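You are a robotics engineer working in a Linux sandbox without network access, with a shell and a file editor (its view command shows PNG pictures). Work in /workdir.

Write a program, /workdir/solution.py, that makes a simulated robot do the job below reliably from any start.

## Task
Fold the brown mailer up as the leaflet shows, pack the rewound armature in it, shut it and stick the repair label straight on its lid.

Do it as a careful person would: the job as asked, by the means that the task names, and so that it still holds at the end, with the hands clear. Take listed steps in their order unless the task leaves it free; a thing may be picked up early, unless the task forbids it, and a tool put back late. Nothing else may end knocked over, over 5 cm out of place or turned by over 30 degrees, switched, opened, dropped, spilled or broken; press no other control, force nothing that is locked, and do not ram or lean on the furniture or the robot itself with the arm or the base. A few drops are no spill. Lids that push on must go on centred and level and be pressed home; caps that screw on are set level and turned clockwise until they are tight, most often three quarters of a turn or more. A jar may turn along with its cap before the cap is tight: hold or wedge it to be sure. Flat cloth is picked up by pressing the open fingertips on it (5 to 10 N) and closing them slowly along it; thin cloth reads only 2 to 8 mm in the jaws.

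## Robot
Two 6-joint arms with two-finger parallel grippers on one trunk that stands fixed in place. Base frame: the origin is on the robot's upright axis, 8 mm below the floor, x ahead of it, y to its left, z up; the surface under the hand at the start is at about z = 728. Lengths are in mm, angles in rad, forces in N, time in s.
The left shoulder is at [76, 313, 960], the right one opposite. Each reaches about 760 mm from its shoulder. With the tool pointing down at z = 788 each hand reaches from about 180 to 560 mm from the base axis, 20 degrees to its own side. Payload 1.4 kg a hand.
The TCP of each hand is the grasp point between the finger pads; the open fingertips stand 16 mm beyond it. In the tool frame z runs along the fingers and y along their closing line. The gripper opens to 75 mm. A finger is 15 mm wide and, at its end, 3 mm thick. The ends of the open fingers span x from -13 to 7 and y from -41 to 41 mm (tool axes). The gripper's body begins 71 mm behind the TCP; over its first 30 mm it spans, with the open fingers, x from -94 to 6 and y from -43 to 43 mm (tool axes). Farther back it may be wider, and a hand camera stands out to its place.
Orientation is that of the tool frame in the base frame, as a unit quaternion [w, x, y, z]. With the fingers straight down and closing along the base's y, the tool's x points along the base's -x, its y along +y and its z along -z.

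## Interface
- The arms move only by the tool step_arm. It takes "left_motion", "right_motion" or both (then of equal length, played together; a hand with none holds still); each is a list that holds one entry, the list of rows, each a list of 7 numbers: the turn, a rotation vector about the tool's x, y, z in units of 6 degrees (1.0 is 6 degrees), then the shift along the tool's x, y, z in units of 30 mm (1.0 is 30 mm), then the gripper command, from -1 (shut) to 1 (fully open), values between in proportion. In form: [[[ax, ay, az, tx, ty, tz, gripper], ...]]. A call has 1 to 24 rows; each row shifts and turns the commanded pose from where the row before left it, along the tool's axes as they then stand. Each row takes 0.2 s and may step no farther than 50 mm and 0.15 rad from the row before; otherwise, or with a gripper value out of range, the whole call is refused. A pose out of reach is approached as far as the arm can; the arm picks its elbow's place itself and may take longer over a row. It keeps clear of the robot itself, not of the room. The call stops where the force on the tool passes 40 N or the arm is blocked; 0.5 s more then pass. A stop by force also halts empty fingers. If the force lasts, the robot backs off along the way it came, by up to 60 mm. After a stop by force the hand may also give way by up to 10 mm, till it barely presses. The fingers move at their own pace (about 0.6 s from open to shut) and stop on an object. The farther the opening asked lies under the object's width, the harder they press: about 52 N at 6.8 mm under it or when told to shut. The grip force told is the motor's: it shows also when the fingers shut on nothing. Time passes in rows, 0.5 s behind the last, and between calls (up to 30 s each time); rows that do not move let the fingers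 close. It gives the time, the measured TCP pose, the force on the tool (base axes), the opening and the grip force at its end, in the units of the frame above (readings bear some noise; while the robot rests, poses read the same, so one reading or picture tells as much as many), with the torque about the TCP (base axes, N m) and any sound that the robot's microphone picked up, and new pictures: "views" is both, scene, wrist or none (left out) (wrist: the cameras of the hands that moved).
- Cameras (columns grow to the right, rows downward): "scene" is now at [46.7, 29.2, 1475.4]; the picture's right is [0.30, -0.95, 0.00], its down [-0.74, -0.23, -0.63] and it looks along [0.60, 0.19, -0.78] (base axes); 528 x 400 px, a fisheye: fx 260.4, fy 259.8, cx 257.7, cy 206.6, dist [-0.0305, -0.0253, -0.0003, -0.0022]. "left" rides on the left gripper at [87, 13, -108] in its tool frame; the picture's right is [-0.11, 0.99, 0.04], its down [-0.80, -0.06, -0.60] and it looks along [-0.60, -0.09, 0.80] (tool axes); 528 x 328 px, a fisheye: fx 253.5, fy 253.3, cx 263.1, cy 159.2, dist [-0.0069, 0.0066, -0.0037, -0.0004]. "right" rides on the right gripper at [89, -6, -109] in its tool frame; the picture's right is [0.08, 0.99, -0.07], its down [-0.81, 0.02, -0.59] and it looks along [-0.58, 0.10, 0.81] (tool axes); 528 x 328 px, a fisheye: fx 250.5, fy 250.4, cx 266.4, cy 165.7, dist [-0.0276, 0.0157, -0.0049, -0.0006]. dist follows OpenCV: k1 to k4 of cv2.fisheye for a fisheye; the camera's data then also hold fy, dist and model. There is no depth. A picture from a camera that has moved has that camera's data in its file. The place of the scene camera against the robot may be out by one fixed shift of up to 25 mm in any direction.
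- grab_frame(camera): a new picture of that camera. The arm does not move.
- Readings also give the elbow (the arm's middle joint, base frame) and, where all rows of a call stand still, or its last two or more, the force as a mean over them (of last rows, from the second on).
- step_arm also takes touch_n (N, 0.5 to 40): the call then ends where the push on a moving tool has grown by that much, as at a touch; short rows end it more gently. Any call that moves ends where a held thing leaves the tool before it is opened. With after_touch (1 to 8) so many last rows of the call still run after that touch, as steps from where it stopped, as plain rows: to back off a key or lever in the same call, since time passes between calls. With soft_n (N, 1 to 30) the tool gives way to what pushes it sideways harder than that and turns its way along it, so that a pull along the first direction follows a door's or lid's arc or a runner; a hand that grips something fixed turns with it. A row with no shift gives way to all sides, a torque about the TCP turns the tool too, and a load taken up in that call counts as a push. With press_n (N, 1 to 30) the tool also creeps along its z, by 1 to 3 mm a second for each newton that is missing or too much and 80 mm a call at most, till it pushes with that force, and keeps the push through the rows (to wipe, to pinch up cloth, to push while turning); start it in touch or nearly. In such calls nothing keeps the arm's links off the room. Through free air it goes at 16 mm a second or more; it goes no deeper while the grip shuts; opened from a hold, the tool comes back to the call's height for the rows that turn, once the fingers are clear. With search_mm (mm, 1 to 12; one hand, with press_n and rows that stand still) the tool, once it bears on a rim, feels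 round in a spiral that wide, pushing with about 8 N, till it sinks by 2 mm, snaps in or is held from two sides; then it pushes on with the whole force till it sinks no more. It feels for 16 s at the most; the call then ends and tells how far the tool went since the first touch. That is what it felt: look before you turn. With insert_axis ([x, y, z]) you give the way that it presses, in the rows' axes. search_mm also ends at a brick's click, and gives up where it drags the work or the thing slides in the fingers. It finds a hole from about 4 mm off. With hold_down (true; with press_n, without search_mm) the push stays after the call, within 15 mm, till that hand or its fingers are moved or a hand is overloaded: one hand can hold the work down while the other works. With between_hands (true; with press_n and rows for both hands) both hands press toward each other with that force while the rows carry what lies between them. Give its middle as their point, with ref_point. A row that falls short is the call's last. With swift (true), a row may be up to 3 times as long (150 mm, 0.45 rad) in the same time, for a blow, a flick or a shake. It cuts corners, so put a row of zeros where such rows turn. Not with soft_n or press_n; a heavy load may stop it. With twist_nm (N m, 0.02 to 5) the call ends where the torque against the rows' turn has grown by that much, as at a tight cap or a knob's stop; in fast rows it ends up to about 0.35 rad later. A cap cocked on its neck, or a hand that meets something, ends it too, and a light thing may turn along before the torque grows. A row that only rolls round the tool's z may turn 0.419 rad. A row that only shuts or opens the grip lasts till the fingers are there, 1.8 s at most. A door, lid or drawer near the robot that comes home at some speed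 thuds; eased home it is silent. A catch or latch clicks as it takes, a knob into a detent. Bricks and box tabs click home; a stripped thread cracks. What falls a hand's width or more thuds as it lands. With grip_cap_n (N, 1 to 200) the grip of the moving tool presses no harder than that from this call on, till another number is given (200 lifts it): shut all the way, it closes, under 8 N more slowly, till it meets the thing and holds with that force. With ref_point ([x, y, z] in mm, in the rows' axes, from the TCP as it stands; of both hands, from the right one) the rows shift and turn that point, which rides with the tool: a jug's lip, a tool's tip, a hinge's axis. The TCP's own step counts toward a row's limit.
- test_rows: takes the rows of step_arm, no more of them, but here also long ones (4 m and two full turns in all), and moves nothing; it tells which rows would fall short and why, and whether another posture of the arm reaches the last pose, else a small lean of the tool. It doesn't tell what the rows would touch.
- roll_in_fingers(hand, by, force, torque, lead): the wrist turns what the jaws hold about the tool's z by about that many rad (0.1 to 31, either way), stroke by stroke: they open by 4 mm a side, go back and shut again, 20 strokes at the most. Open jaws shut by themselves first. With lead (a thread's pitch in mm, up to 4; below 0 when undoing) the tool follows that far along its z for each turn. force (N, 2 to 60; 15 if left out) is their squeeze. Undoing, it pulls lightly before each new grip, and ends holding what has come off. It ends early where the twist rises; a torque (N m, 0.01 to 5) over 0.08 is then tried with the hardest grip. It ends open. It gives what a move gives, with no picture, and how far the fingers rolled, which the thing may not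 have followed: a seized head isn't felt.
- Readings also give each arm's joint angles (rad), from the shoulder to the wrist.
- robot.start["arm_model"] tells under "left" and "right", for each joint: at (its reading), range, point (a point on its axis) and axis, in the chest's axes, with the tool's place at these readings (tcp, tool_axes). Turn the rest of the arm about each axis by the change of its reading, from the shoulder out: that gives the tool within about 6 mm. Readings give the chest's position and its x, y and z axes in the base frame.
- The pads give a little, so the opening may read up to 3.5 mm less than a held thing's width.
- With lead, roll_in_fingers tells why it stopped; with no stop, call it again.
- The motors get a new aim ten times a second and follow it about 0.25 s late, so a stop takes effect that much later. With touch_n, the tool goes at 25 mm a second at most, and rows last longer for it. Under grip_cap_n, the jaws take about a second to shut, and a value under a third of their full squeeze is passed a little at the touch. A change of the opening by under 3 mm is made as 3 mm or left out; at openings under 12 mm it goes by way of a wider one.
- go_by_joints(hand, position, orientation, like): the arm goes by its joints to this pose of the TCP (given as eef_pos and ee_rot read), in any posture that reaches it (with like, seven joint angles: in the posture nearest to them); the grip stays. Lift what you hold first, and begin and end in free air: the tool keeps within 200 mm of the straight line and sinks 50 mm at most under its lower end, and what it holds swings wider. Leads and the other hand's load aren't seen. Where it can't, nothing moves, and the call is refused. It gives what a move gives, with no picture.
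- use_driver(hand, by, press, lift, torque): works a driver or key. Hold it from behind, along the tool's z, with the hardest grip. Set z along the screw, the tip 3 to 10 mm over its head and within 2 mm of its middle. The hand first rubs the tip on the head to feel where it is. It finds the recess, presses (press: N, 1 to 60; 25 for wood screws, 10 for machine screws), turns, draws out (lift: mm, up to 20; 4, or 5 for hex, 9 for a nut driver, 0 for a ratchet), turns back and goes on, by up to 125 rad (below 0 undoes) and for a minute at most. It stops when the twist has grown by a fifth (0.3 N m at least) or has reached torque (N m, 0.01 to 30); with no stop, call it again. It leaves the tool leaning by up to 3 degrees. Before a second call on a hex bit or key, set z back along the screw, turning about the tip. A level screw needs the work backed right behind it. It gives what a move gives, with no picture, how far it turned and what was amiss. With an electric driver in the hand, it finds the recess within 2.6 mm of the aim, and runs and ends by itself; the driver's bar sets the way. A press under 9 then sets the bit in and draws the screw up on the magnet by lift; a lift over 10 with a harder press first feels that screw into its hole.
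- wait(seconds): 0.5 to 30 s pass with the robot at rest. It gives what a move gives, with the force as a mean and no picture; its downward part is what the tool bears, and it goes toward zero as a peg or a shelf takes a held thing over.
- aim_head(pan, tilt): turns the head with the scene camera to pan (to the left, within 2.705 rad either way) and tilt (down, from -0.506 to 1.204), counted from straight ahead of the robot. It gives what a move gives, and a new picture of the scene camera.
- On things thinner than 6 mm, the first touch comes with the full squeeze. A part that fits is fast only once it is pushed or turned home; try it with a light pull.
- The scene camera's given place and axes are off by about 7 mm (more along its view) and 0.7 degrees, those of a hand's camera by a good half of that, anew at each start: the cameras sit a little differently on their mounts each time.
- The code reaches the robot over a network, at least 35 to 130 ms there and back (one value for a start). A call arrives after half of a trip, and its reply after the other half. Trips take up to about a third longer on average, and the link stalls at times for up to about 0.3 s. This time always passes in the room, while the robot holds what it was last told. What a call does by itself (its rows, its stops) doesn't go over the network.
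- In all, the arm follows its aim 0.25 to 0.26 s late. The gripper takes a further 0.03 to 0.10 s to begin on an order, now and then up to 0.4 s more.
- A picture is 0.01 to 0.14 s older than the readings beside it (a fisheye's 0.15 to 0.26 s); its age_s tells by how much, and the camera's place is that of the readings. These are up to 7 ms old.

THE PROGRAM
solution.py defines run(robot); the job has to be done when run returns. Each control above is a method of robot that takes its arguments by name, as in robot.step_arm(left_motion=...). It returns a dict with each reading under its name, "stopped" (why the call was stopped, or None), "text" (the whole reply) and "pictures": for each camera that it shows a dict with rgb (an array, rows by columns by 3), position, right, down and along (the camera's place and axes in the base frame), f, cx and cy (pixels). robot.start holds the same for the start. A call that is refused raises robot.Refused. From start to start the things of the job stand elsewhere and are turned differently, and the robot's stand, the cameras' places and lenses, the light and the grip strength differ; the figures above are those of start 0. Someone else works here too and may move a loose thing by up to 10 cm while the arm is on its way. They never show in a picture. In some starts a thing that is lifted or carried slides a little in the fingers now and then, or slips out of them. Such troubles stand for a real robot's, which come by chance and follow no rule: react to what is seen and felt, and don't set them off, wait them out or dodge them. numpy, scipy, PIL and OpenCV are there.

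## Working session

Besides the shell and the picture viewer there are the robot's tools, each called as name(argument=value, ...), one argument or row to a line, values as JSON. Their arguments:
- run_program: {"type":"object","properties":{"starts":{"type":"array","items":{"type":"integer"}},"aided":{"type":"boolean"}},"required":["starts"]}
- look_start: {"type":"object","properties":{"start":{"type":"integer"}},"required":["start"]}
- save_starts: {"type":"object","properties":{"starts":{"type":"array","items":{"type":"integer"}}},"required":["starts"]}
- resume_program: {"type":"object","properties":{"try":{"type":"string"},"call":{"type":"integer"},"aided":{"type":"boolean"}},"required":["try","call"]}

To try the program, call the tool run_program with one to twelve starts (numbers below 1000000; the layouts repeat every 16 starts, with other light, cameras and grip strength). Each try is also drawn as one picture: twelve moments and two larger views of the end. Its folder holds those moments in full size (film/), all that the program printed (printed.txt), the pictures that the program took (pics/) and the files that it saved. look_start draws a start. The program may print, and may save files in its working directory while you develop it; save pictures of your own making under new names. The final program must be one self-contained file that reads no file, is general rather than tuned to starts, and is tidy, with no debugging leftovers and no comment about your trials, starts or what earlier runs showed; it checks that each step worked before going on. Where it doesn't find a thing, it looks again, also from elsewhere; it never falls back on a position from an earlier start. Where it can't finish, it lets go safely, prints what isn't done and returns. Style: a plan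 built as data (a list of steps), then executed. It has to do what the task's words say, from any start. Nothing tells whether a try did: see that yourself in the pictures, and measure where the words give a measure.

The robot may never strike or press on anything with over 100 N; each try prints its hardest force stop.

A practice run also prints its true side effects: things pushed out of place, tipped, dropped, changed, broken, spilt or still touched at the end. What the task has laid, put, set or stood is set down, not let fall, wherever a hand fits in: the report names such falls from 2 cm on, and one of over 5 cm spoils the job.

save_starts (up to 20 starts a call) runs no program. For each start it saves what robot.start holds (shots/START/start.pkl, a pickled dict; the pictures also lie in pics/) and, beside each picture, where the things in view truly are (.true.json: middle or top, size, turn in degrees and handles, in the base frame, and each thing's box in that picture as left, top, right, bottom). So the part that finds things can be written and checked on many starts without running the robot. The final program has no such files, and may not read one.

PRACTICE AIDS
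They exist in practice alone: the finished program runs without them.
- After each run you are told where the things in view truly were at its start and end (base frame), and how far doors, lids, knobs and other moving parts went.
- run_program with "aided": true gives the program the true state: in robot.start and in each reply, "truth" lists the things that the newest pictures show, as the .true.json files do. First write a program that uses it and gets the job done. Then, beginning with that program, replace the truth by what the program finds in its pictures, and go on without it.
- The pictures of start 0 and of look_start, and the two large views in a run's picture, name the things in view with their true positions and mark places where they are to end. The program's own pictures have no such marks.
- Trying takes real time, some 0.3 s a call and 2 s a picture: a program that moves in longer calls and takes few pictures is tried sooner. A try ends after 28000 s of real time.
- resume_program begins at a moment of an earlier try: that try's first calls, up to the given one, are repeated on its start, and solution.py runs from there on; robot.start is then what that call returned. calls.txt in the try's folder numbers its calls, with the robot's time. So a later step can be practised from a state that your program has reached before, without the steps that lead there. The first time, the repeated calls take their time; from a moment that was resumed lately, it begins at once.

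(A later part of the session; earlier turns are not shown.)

View /workdir/runs/139_start1023/film.png

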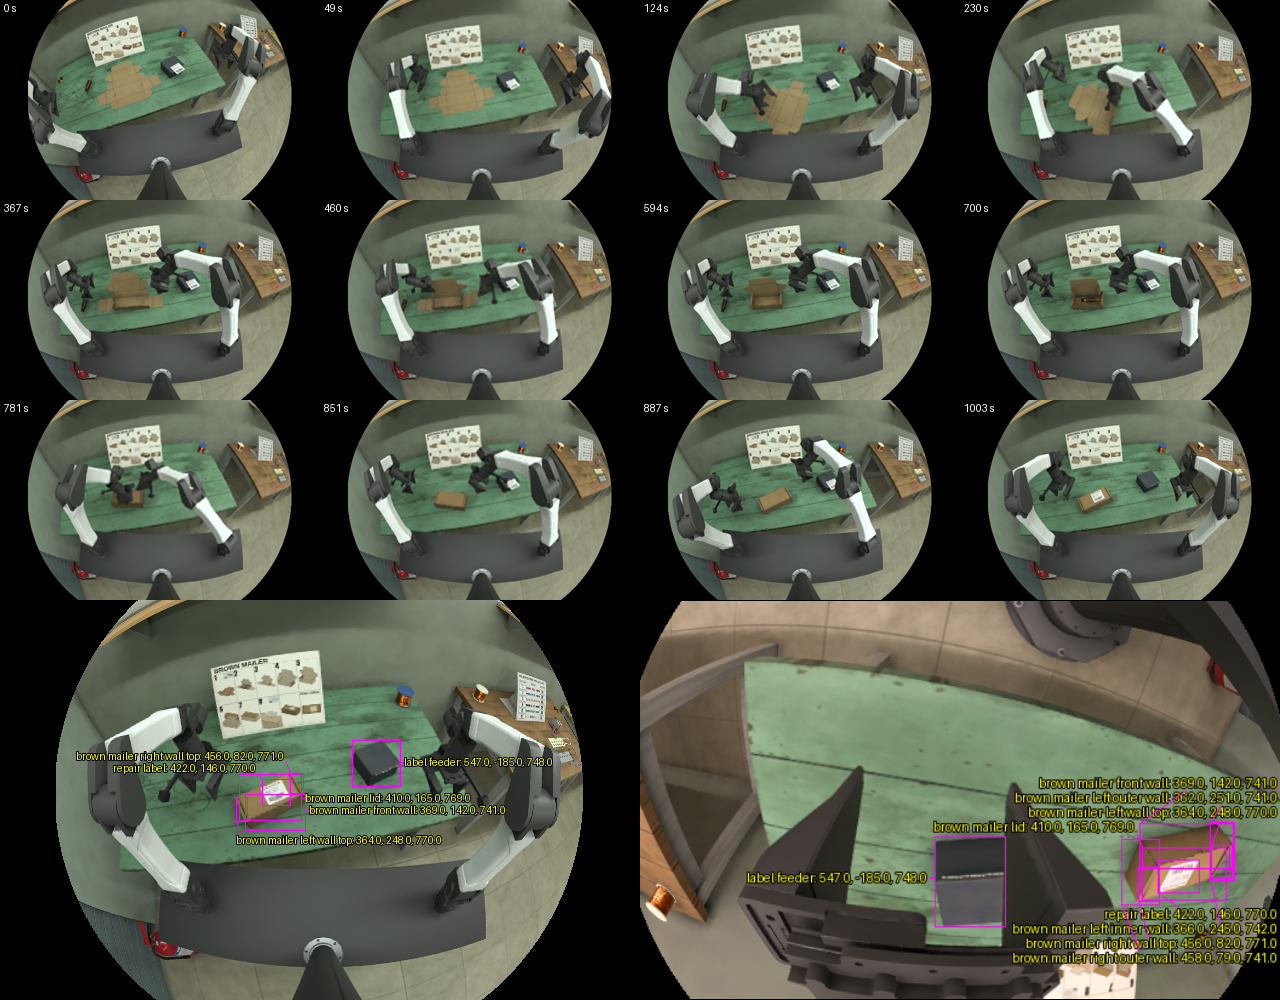

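```bash
cd /workdir && ls runs/139_start1020 runs/139_start1020/film && for s in 1020 1021 1022 1023 1024 1025 1026 1027 1028 1029; do echo "== $s: $(cat runs/139_start$s/printed.txt | tr '\n' '|')"; done; python - <<'E'
from PIL import Image, ImageDraw
import glob
tiles=[]
for s in range(1020,1030):
    f=sorted(glob.glob(f'runs/139_start{s}/film/*'))
    f=[x for x in f if x.lower().endswith(('.png','.jpg'))]
    im=Image.open(f[-1]).convert('RGB')
    print(s,f[-1],im.size)
    w,h=im.size
    im=im.crop((int(w*.22),int(h*.22),int(w*.78),int(h*.72))).resize((560,380),Image.LANCZOS)
    ImageDraw.Draw(im).text((4,4),str(s),fill=(255,255,0))
    tiles.append(im)
sheet=Image.new('RGB',(560*3,380*4))
for i,t in enumerate(tiles): sheet.paste(t,((i%3)*560,(i//3)*380))
sheet.save('/tmp/ends139.png')
E
```

```text
runs/139_start1020:
calls.txt
film
film.png
pics
printed.txt
solution.py

runs/139_start1020/film:
00_0s.png
01_53s.png
02_89s.png
03_160s.png
04_287s.png
05_378s.png
06_496s.png
07_572s.png
08_652s.png
09_742s.png
10_792s.png
11_913s.png
== 1020: The armature is packed, and the mailer is shut and labelled.|
== 1021: The armature is packed, and the mailer is shut and labelled.|
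== 1022: The armature is packed, and the mailer is shut and labelled.|
== 1023: shut the lid: the lid did not stay shut|The armature is packed, and the mailer is shut and labelled.|
== 1024: The armature is packed, and the mailer is shut and labelled.|
== 1025: The armature is packed, and the mailer is shut and labelled.|
== 1026: The armature is packed, and the mailer is shut and labelled.|
== 1027: The armature is packed, and the mailer is shut and labelled.|
== 1028: The armature is packed, and the mailer is shut and labelled.|
== 1029: The armature is packed, and the mailer is shut and labelled.|
1020 runs/139_start1020/film/11_913s.png (640, 400)
1021 runs/139_start1021/film/11_879s.png (640, 400)
1022 runs/139_start1022/film/11_915s.png (640, 400)
1023 runs/139_start1023/film/11_1003s.png (640, 400)
1024 runs/139_start1024/film/11_887s.png (640, 400)
1025 runs/139_start1025/film/11_864s.png (640, 400)
1026 runs/139_start1026/film/11_879s.png (640, 400)
1027 runs/139_start1027/film/11_874s.png (640, 400)
1028 runs/139_start1028/film/11_823s.png (640, 400)
1029 runs/139_start1029/film/11_916s.png (640, 400)
```

View /tmp/ends139.png

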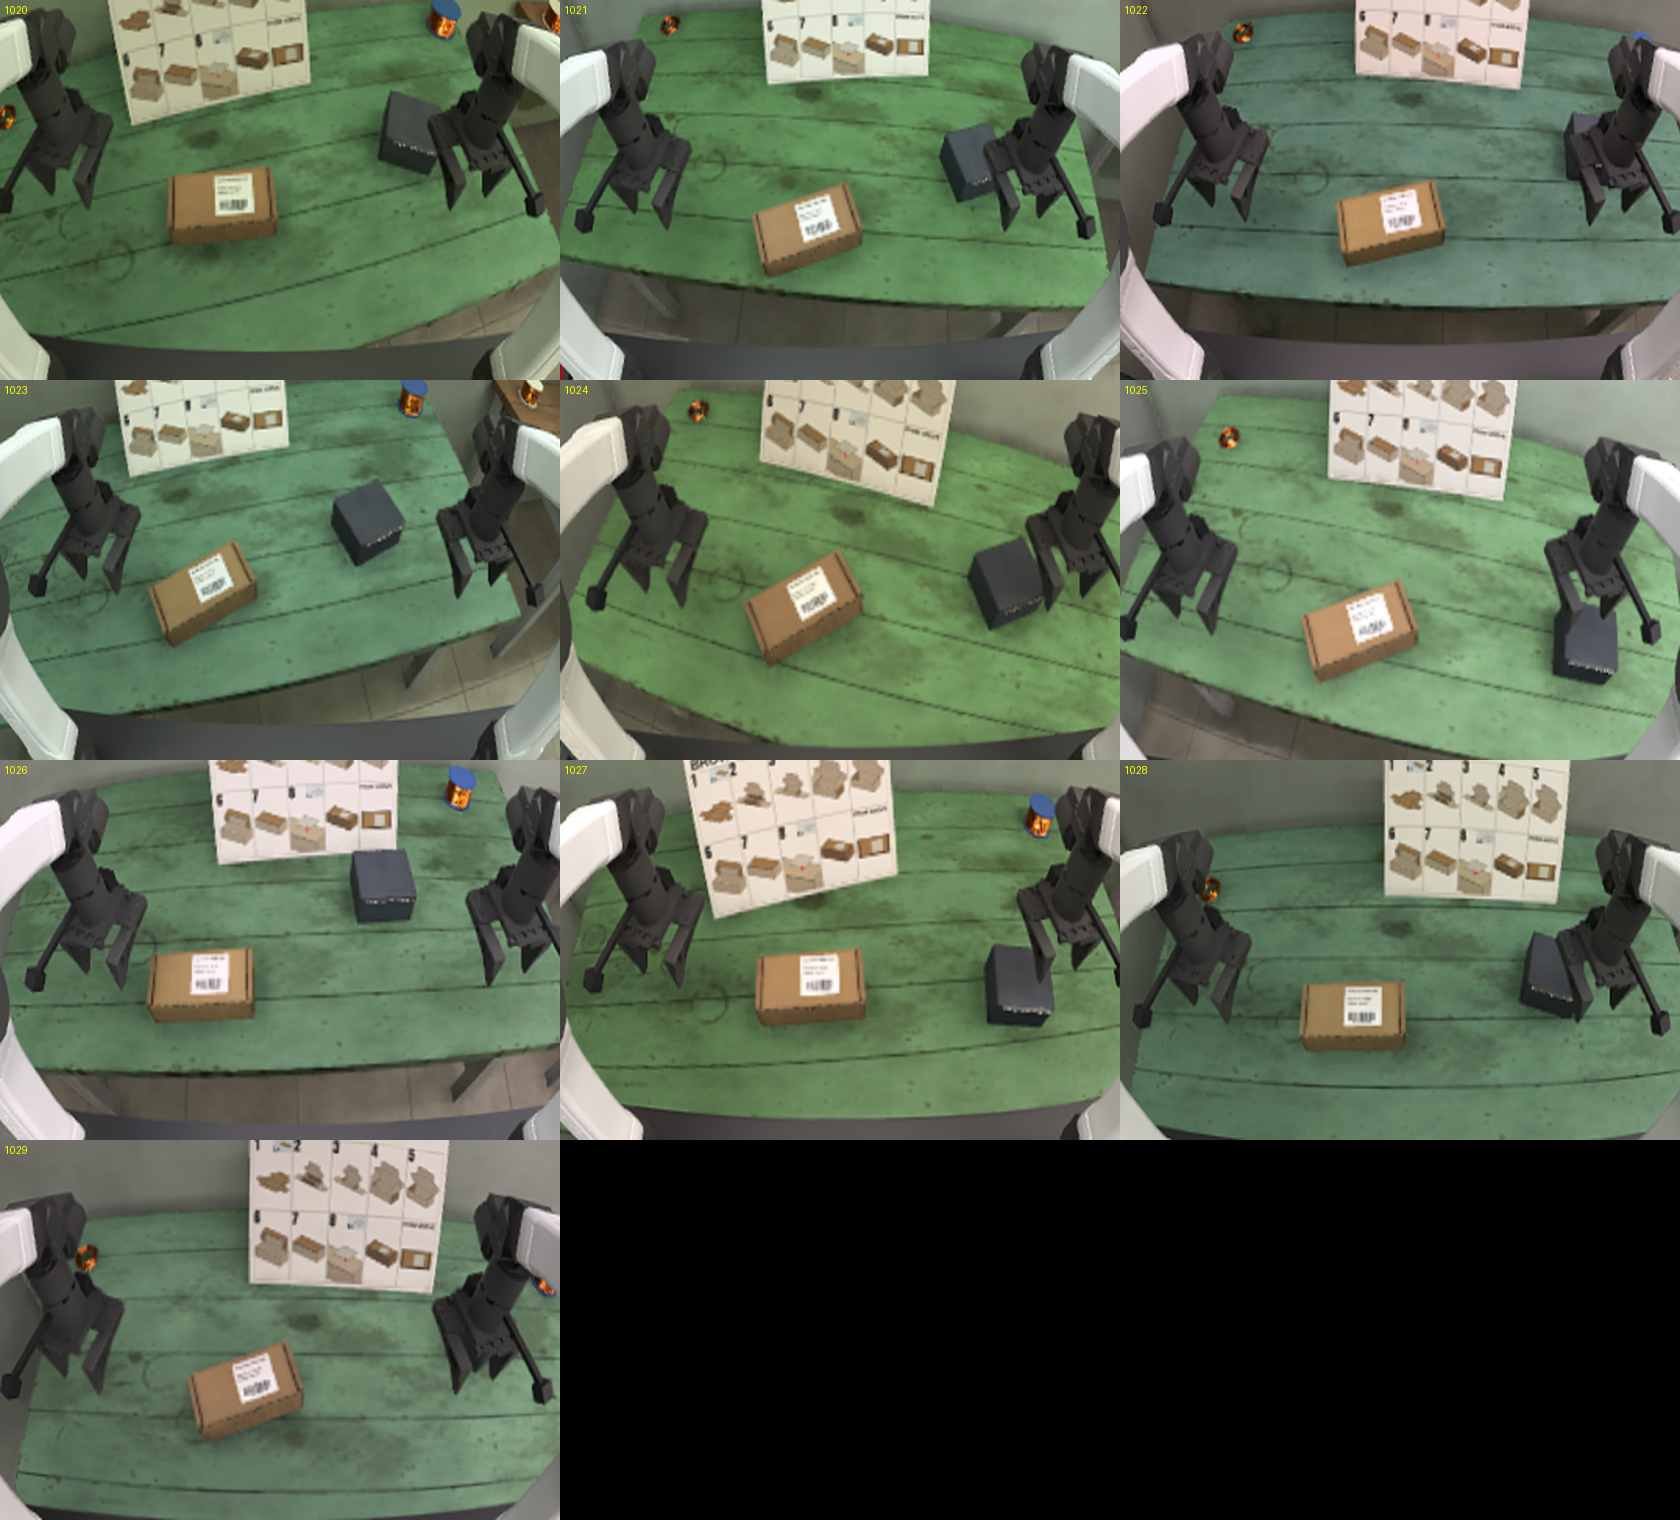

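```bash
cd /workdir && grep -nE -i "LABEL_[A-Z_]* *=|leaflet" solution.py | head -30; ls *.md notes* 2>/dev/null; ls | head -80; python - <<'E'
from PIL import Image
import glob
tiles=[]
for s in (1020,1024,1027,1029):
    f=sorted(glob.glob(f'runs/139_start{s}/film/*'))[-1]
    im=Image.open(f).convert('RGB')
    tiles.append(im.crop((190,35,420,175)).resize((920,560),Image.LANCZOS))
sheet=Image.new('RGB',(1840,1120))
for i,t in enumerate(tiles): sheet.paste(t,((i%2)*920,(i//2)*560))
sheet.save('/tmp/leaf139.png')
E
find . /tmp -iname "*leaf*" -not -path "./runs/*" | head -20
```

```text
767:LABEL_LOOK = Look(FEEDER_HEIGHT, 0.74, [
889:        self.label_held = None                                     # the hand's pose on the label that it holds
890:        self.label_laid = False
1894:LABEL_PLACE = flat_pose(20, 1.5, RIM + 0.5, 90)      # on the shut mailer
2038:    job.label_held = sloped(15) * held
2083:            job.label_held = None
2085:        job.label_held = seen.inverse() * right.pose
2105:    away, job.label_held = [laying(job, 1, 1, back, 12) for back in (0, 32)], None
2106:    job.label_laid = True
__pycache__
build.sh
cal
dev
exp
fin.sh
final.py
keep
last.sh
mk.sh
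pics
runs
shots
solution.py
src
start0
sum.sh
tmp
/tmp/leaf139.pngfind: ‘/tmp/line_io_timeout_responses/own’: Permission denied
find: ‘/tmp/bash_tool_a20f196d-3a24-420f-b1cd-9fef35534831’: Permission denied
```

View /tmp/leaf139.png

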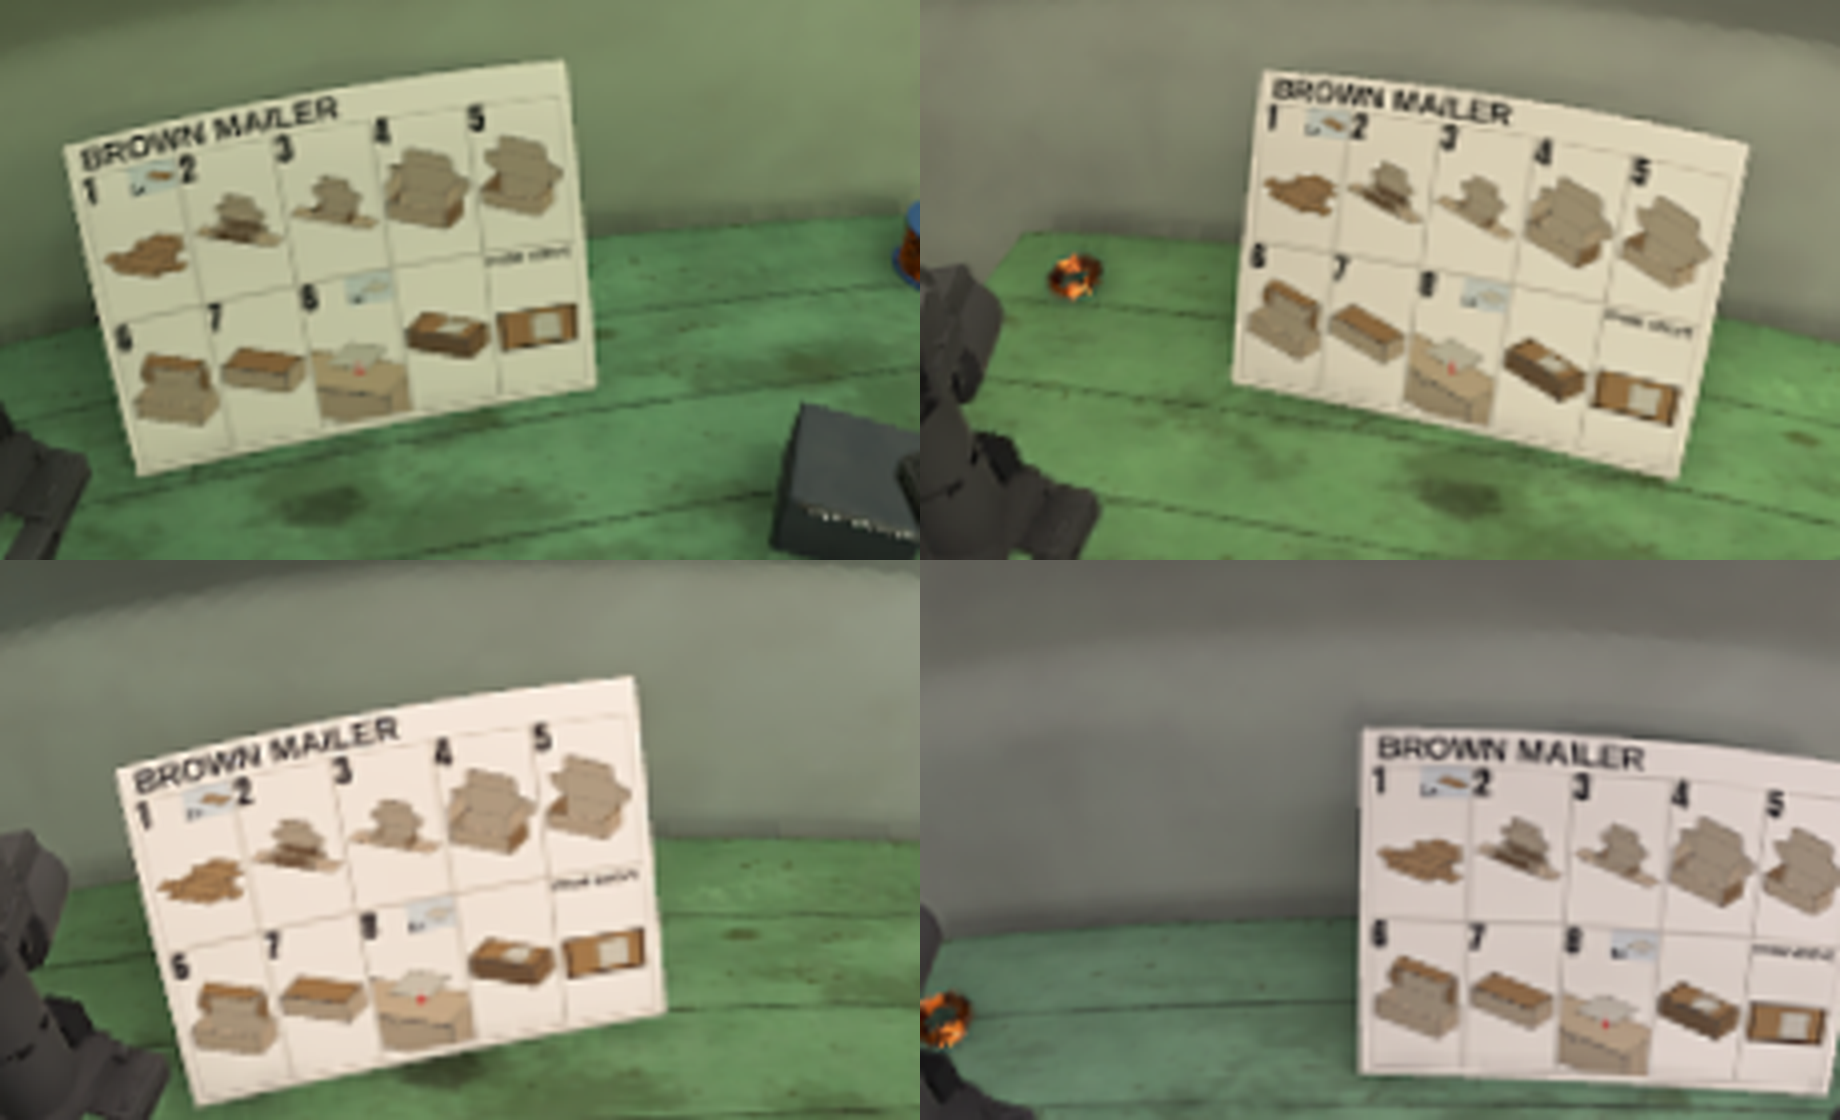

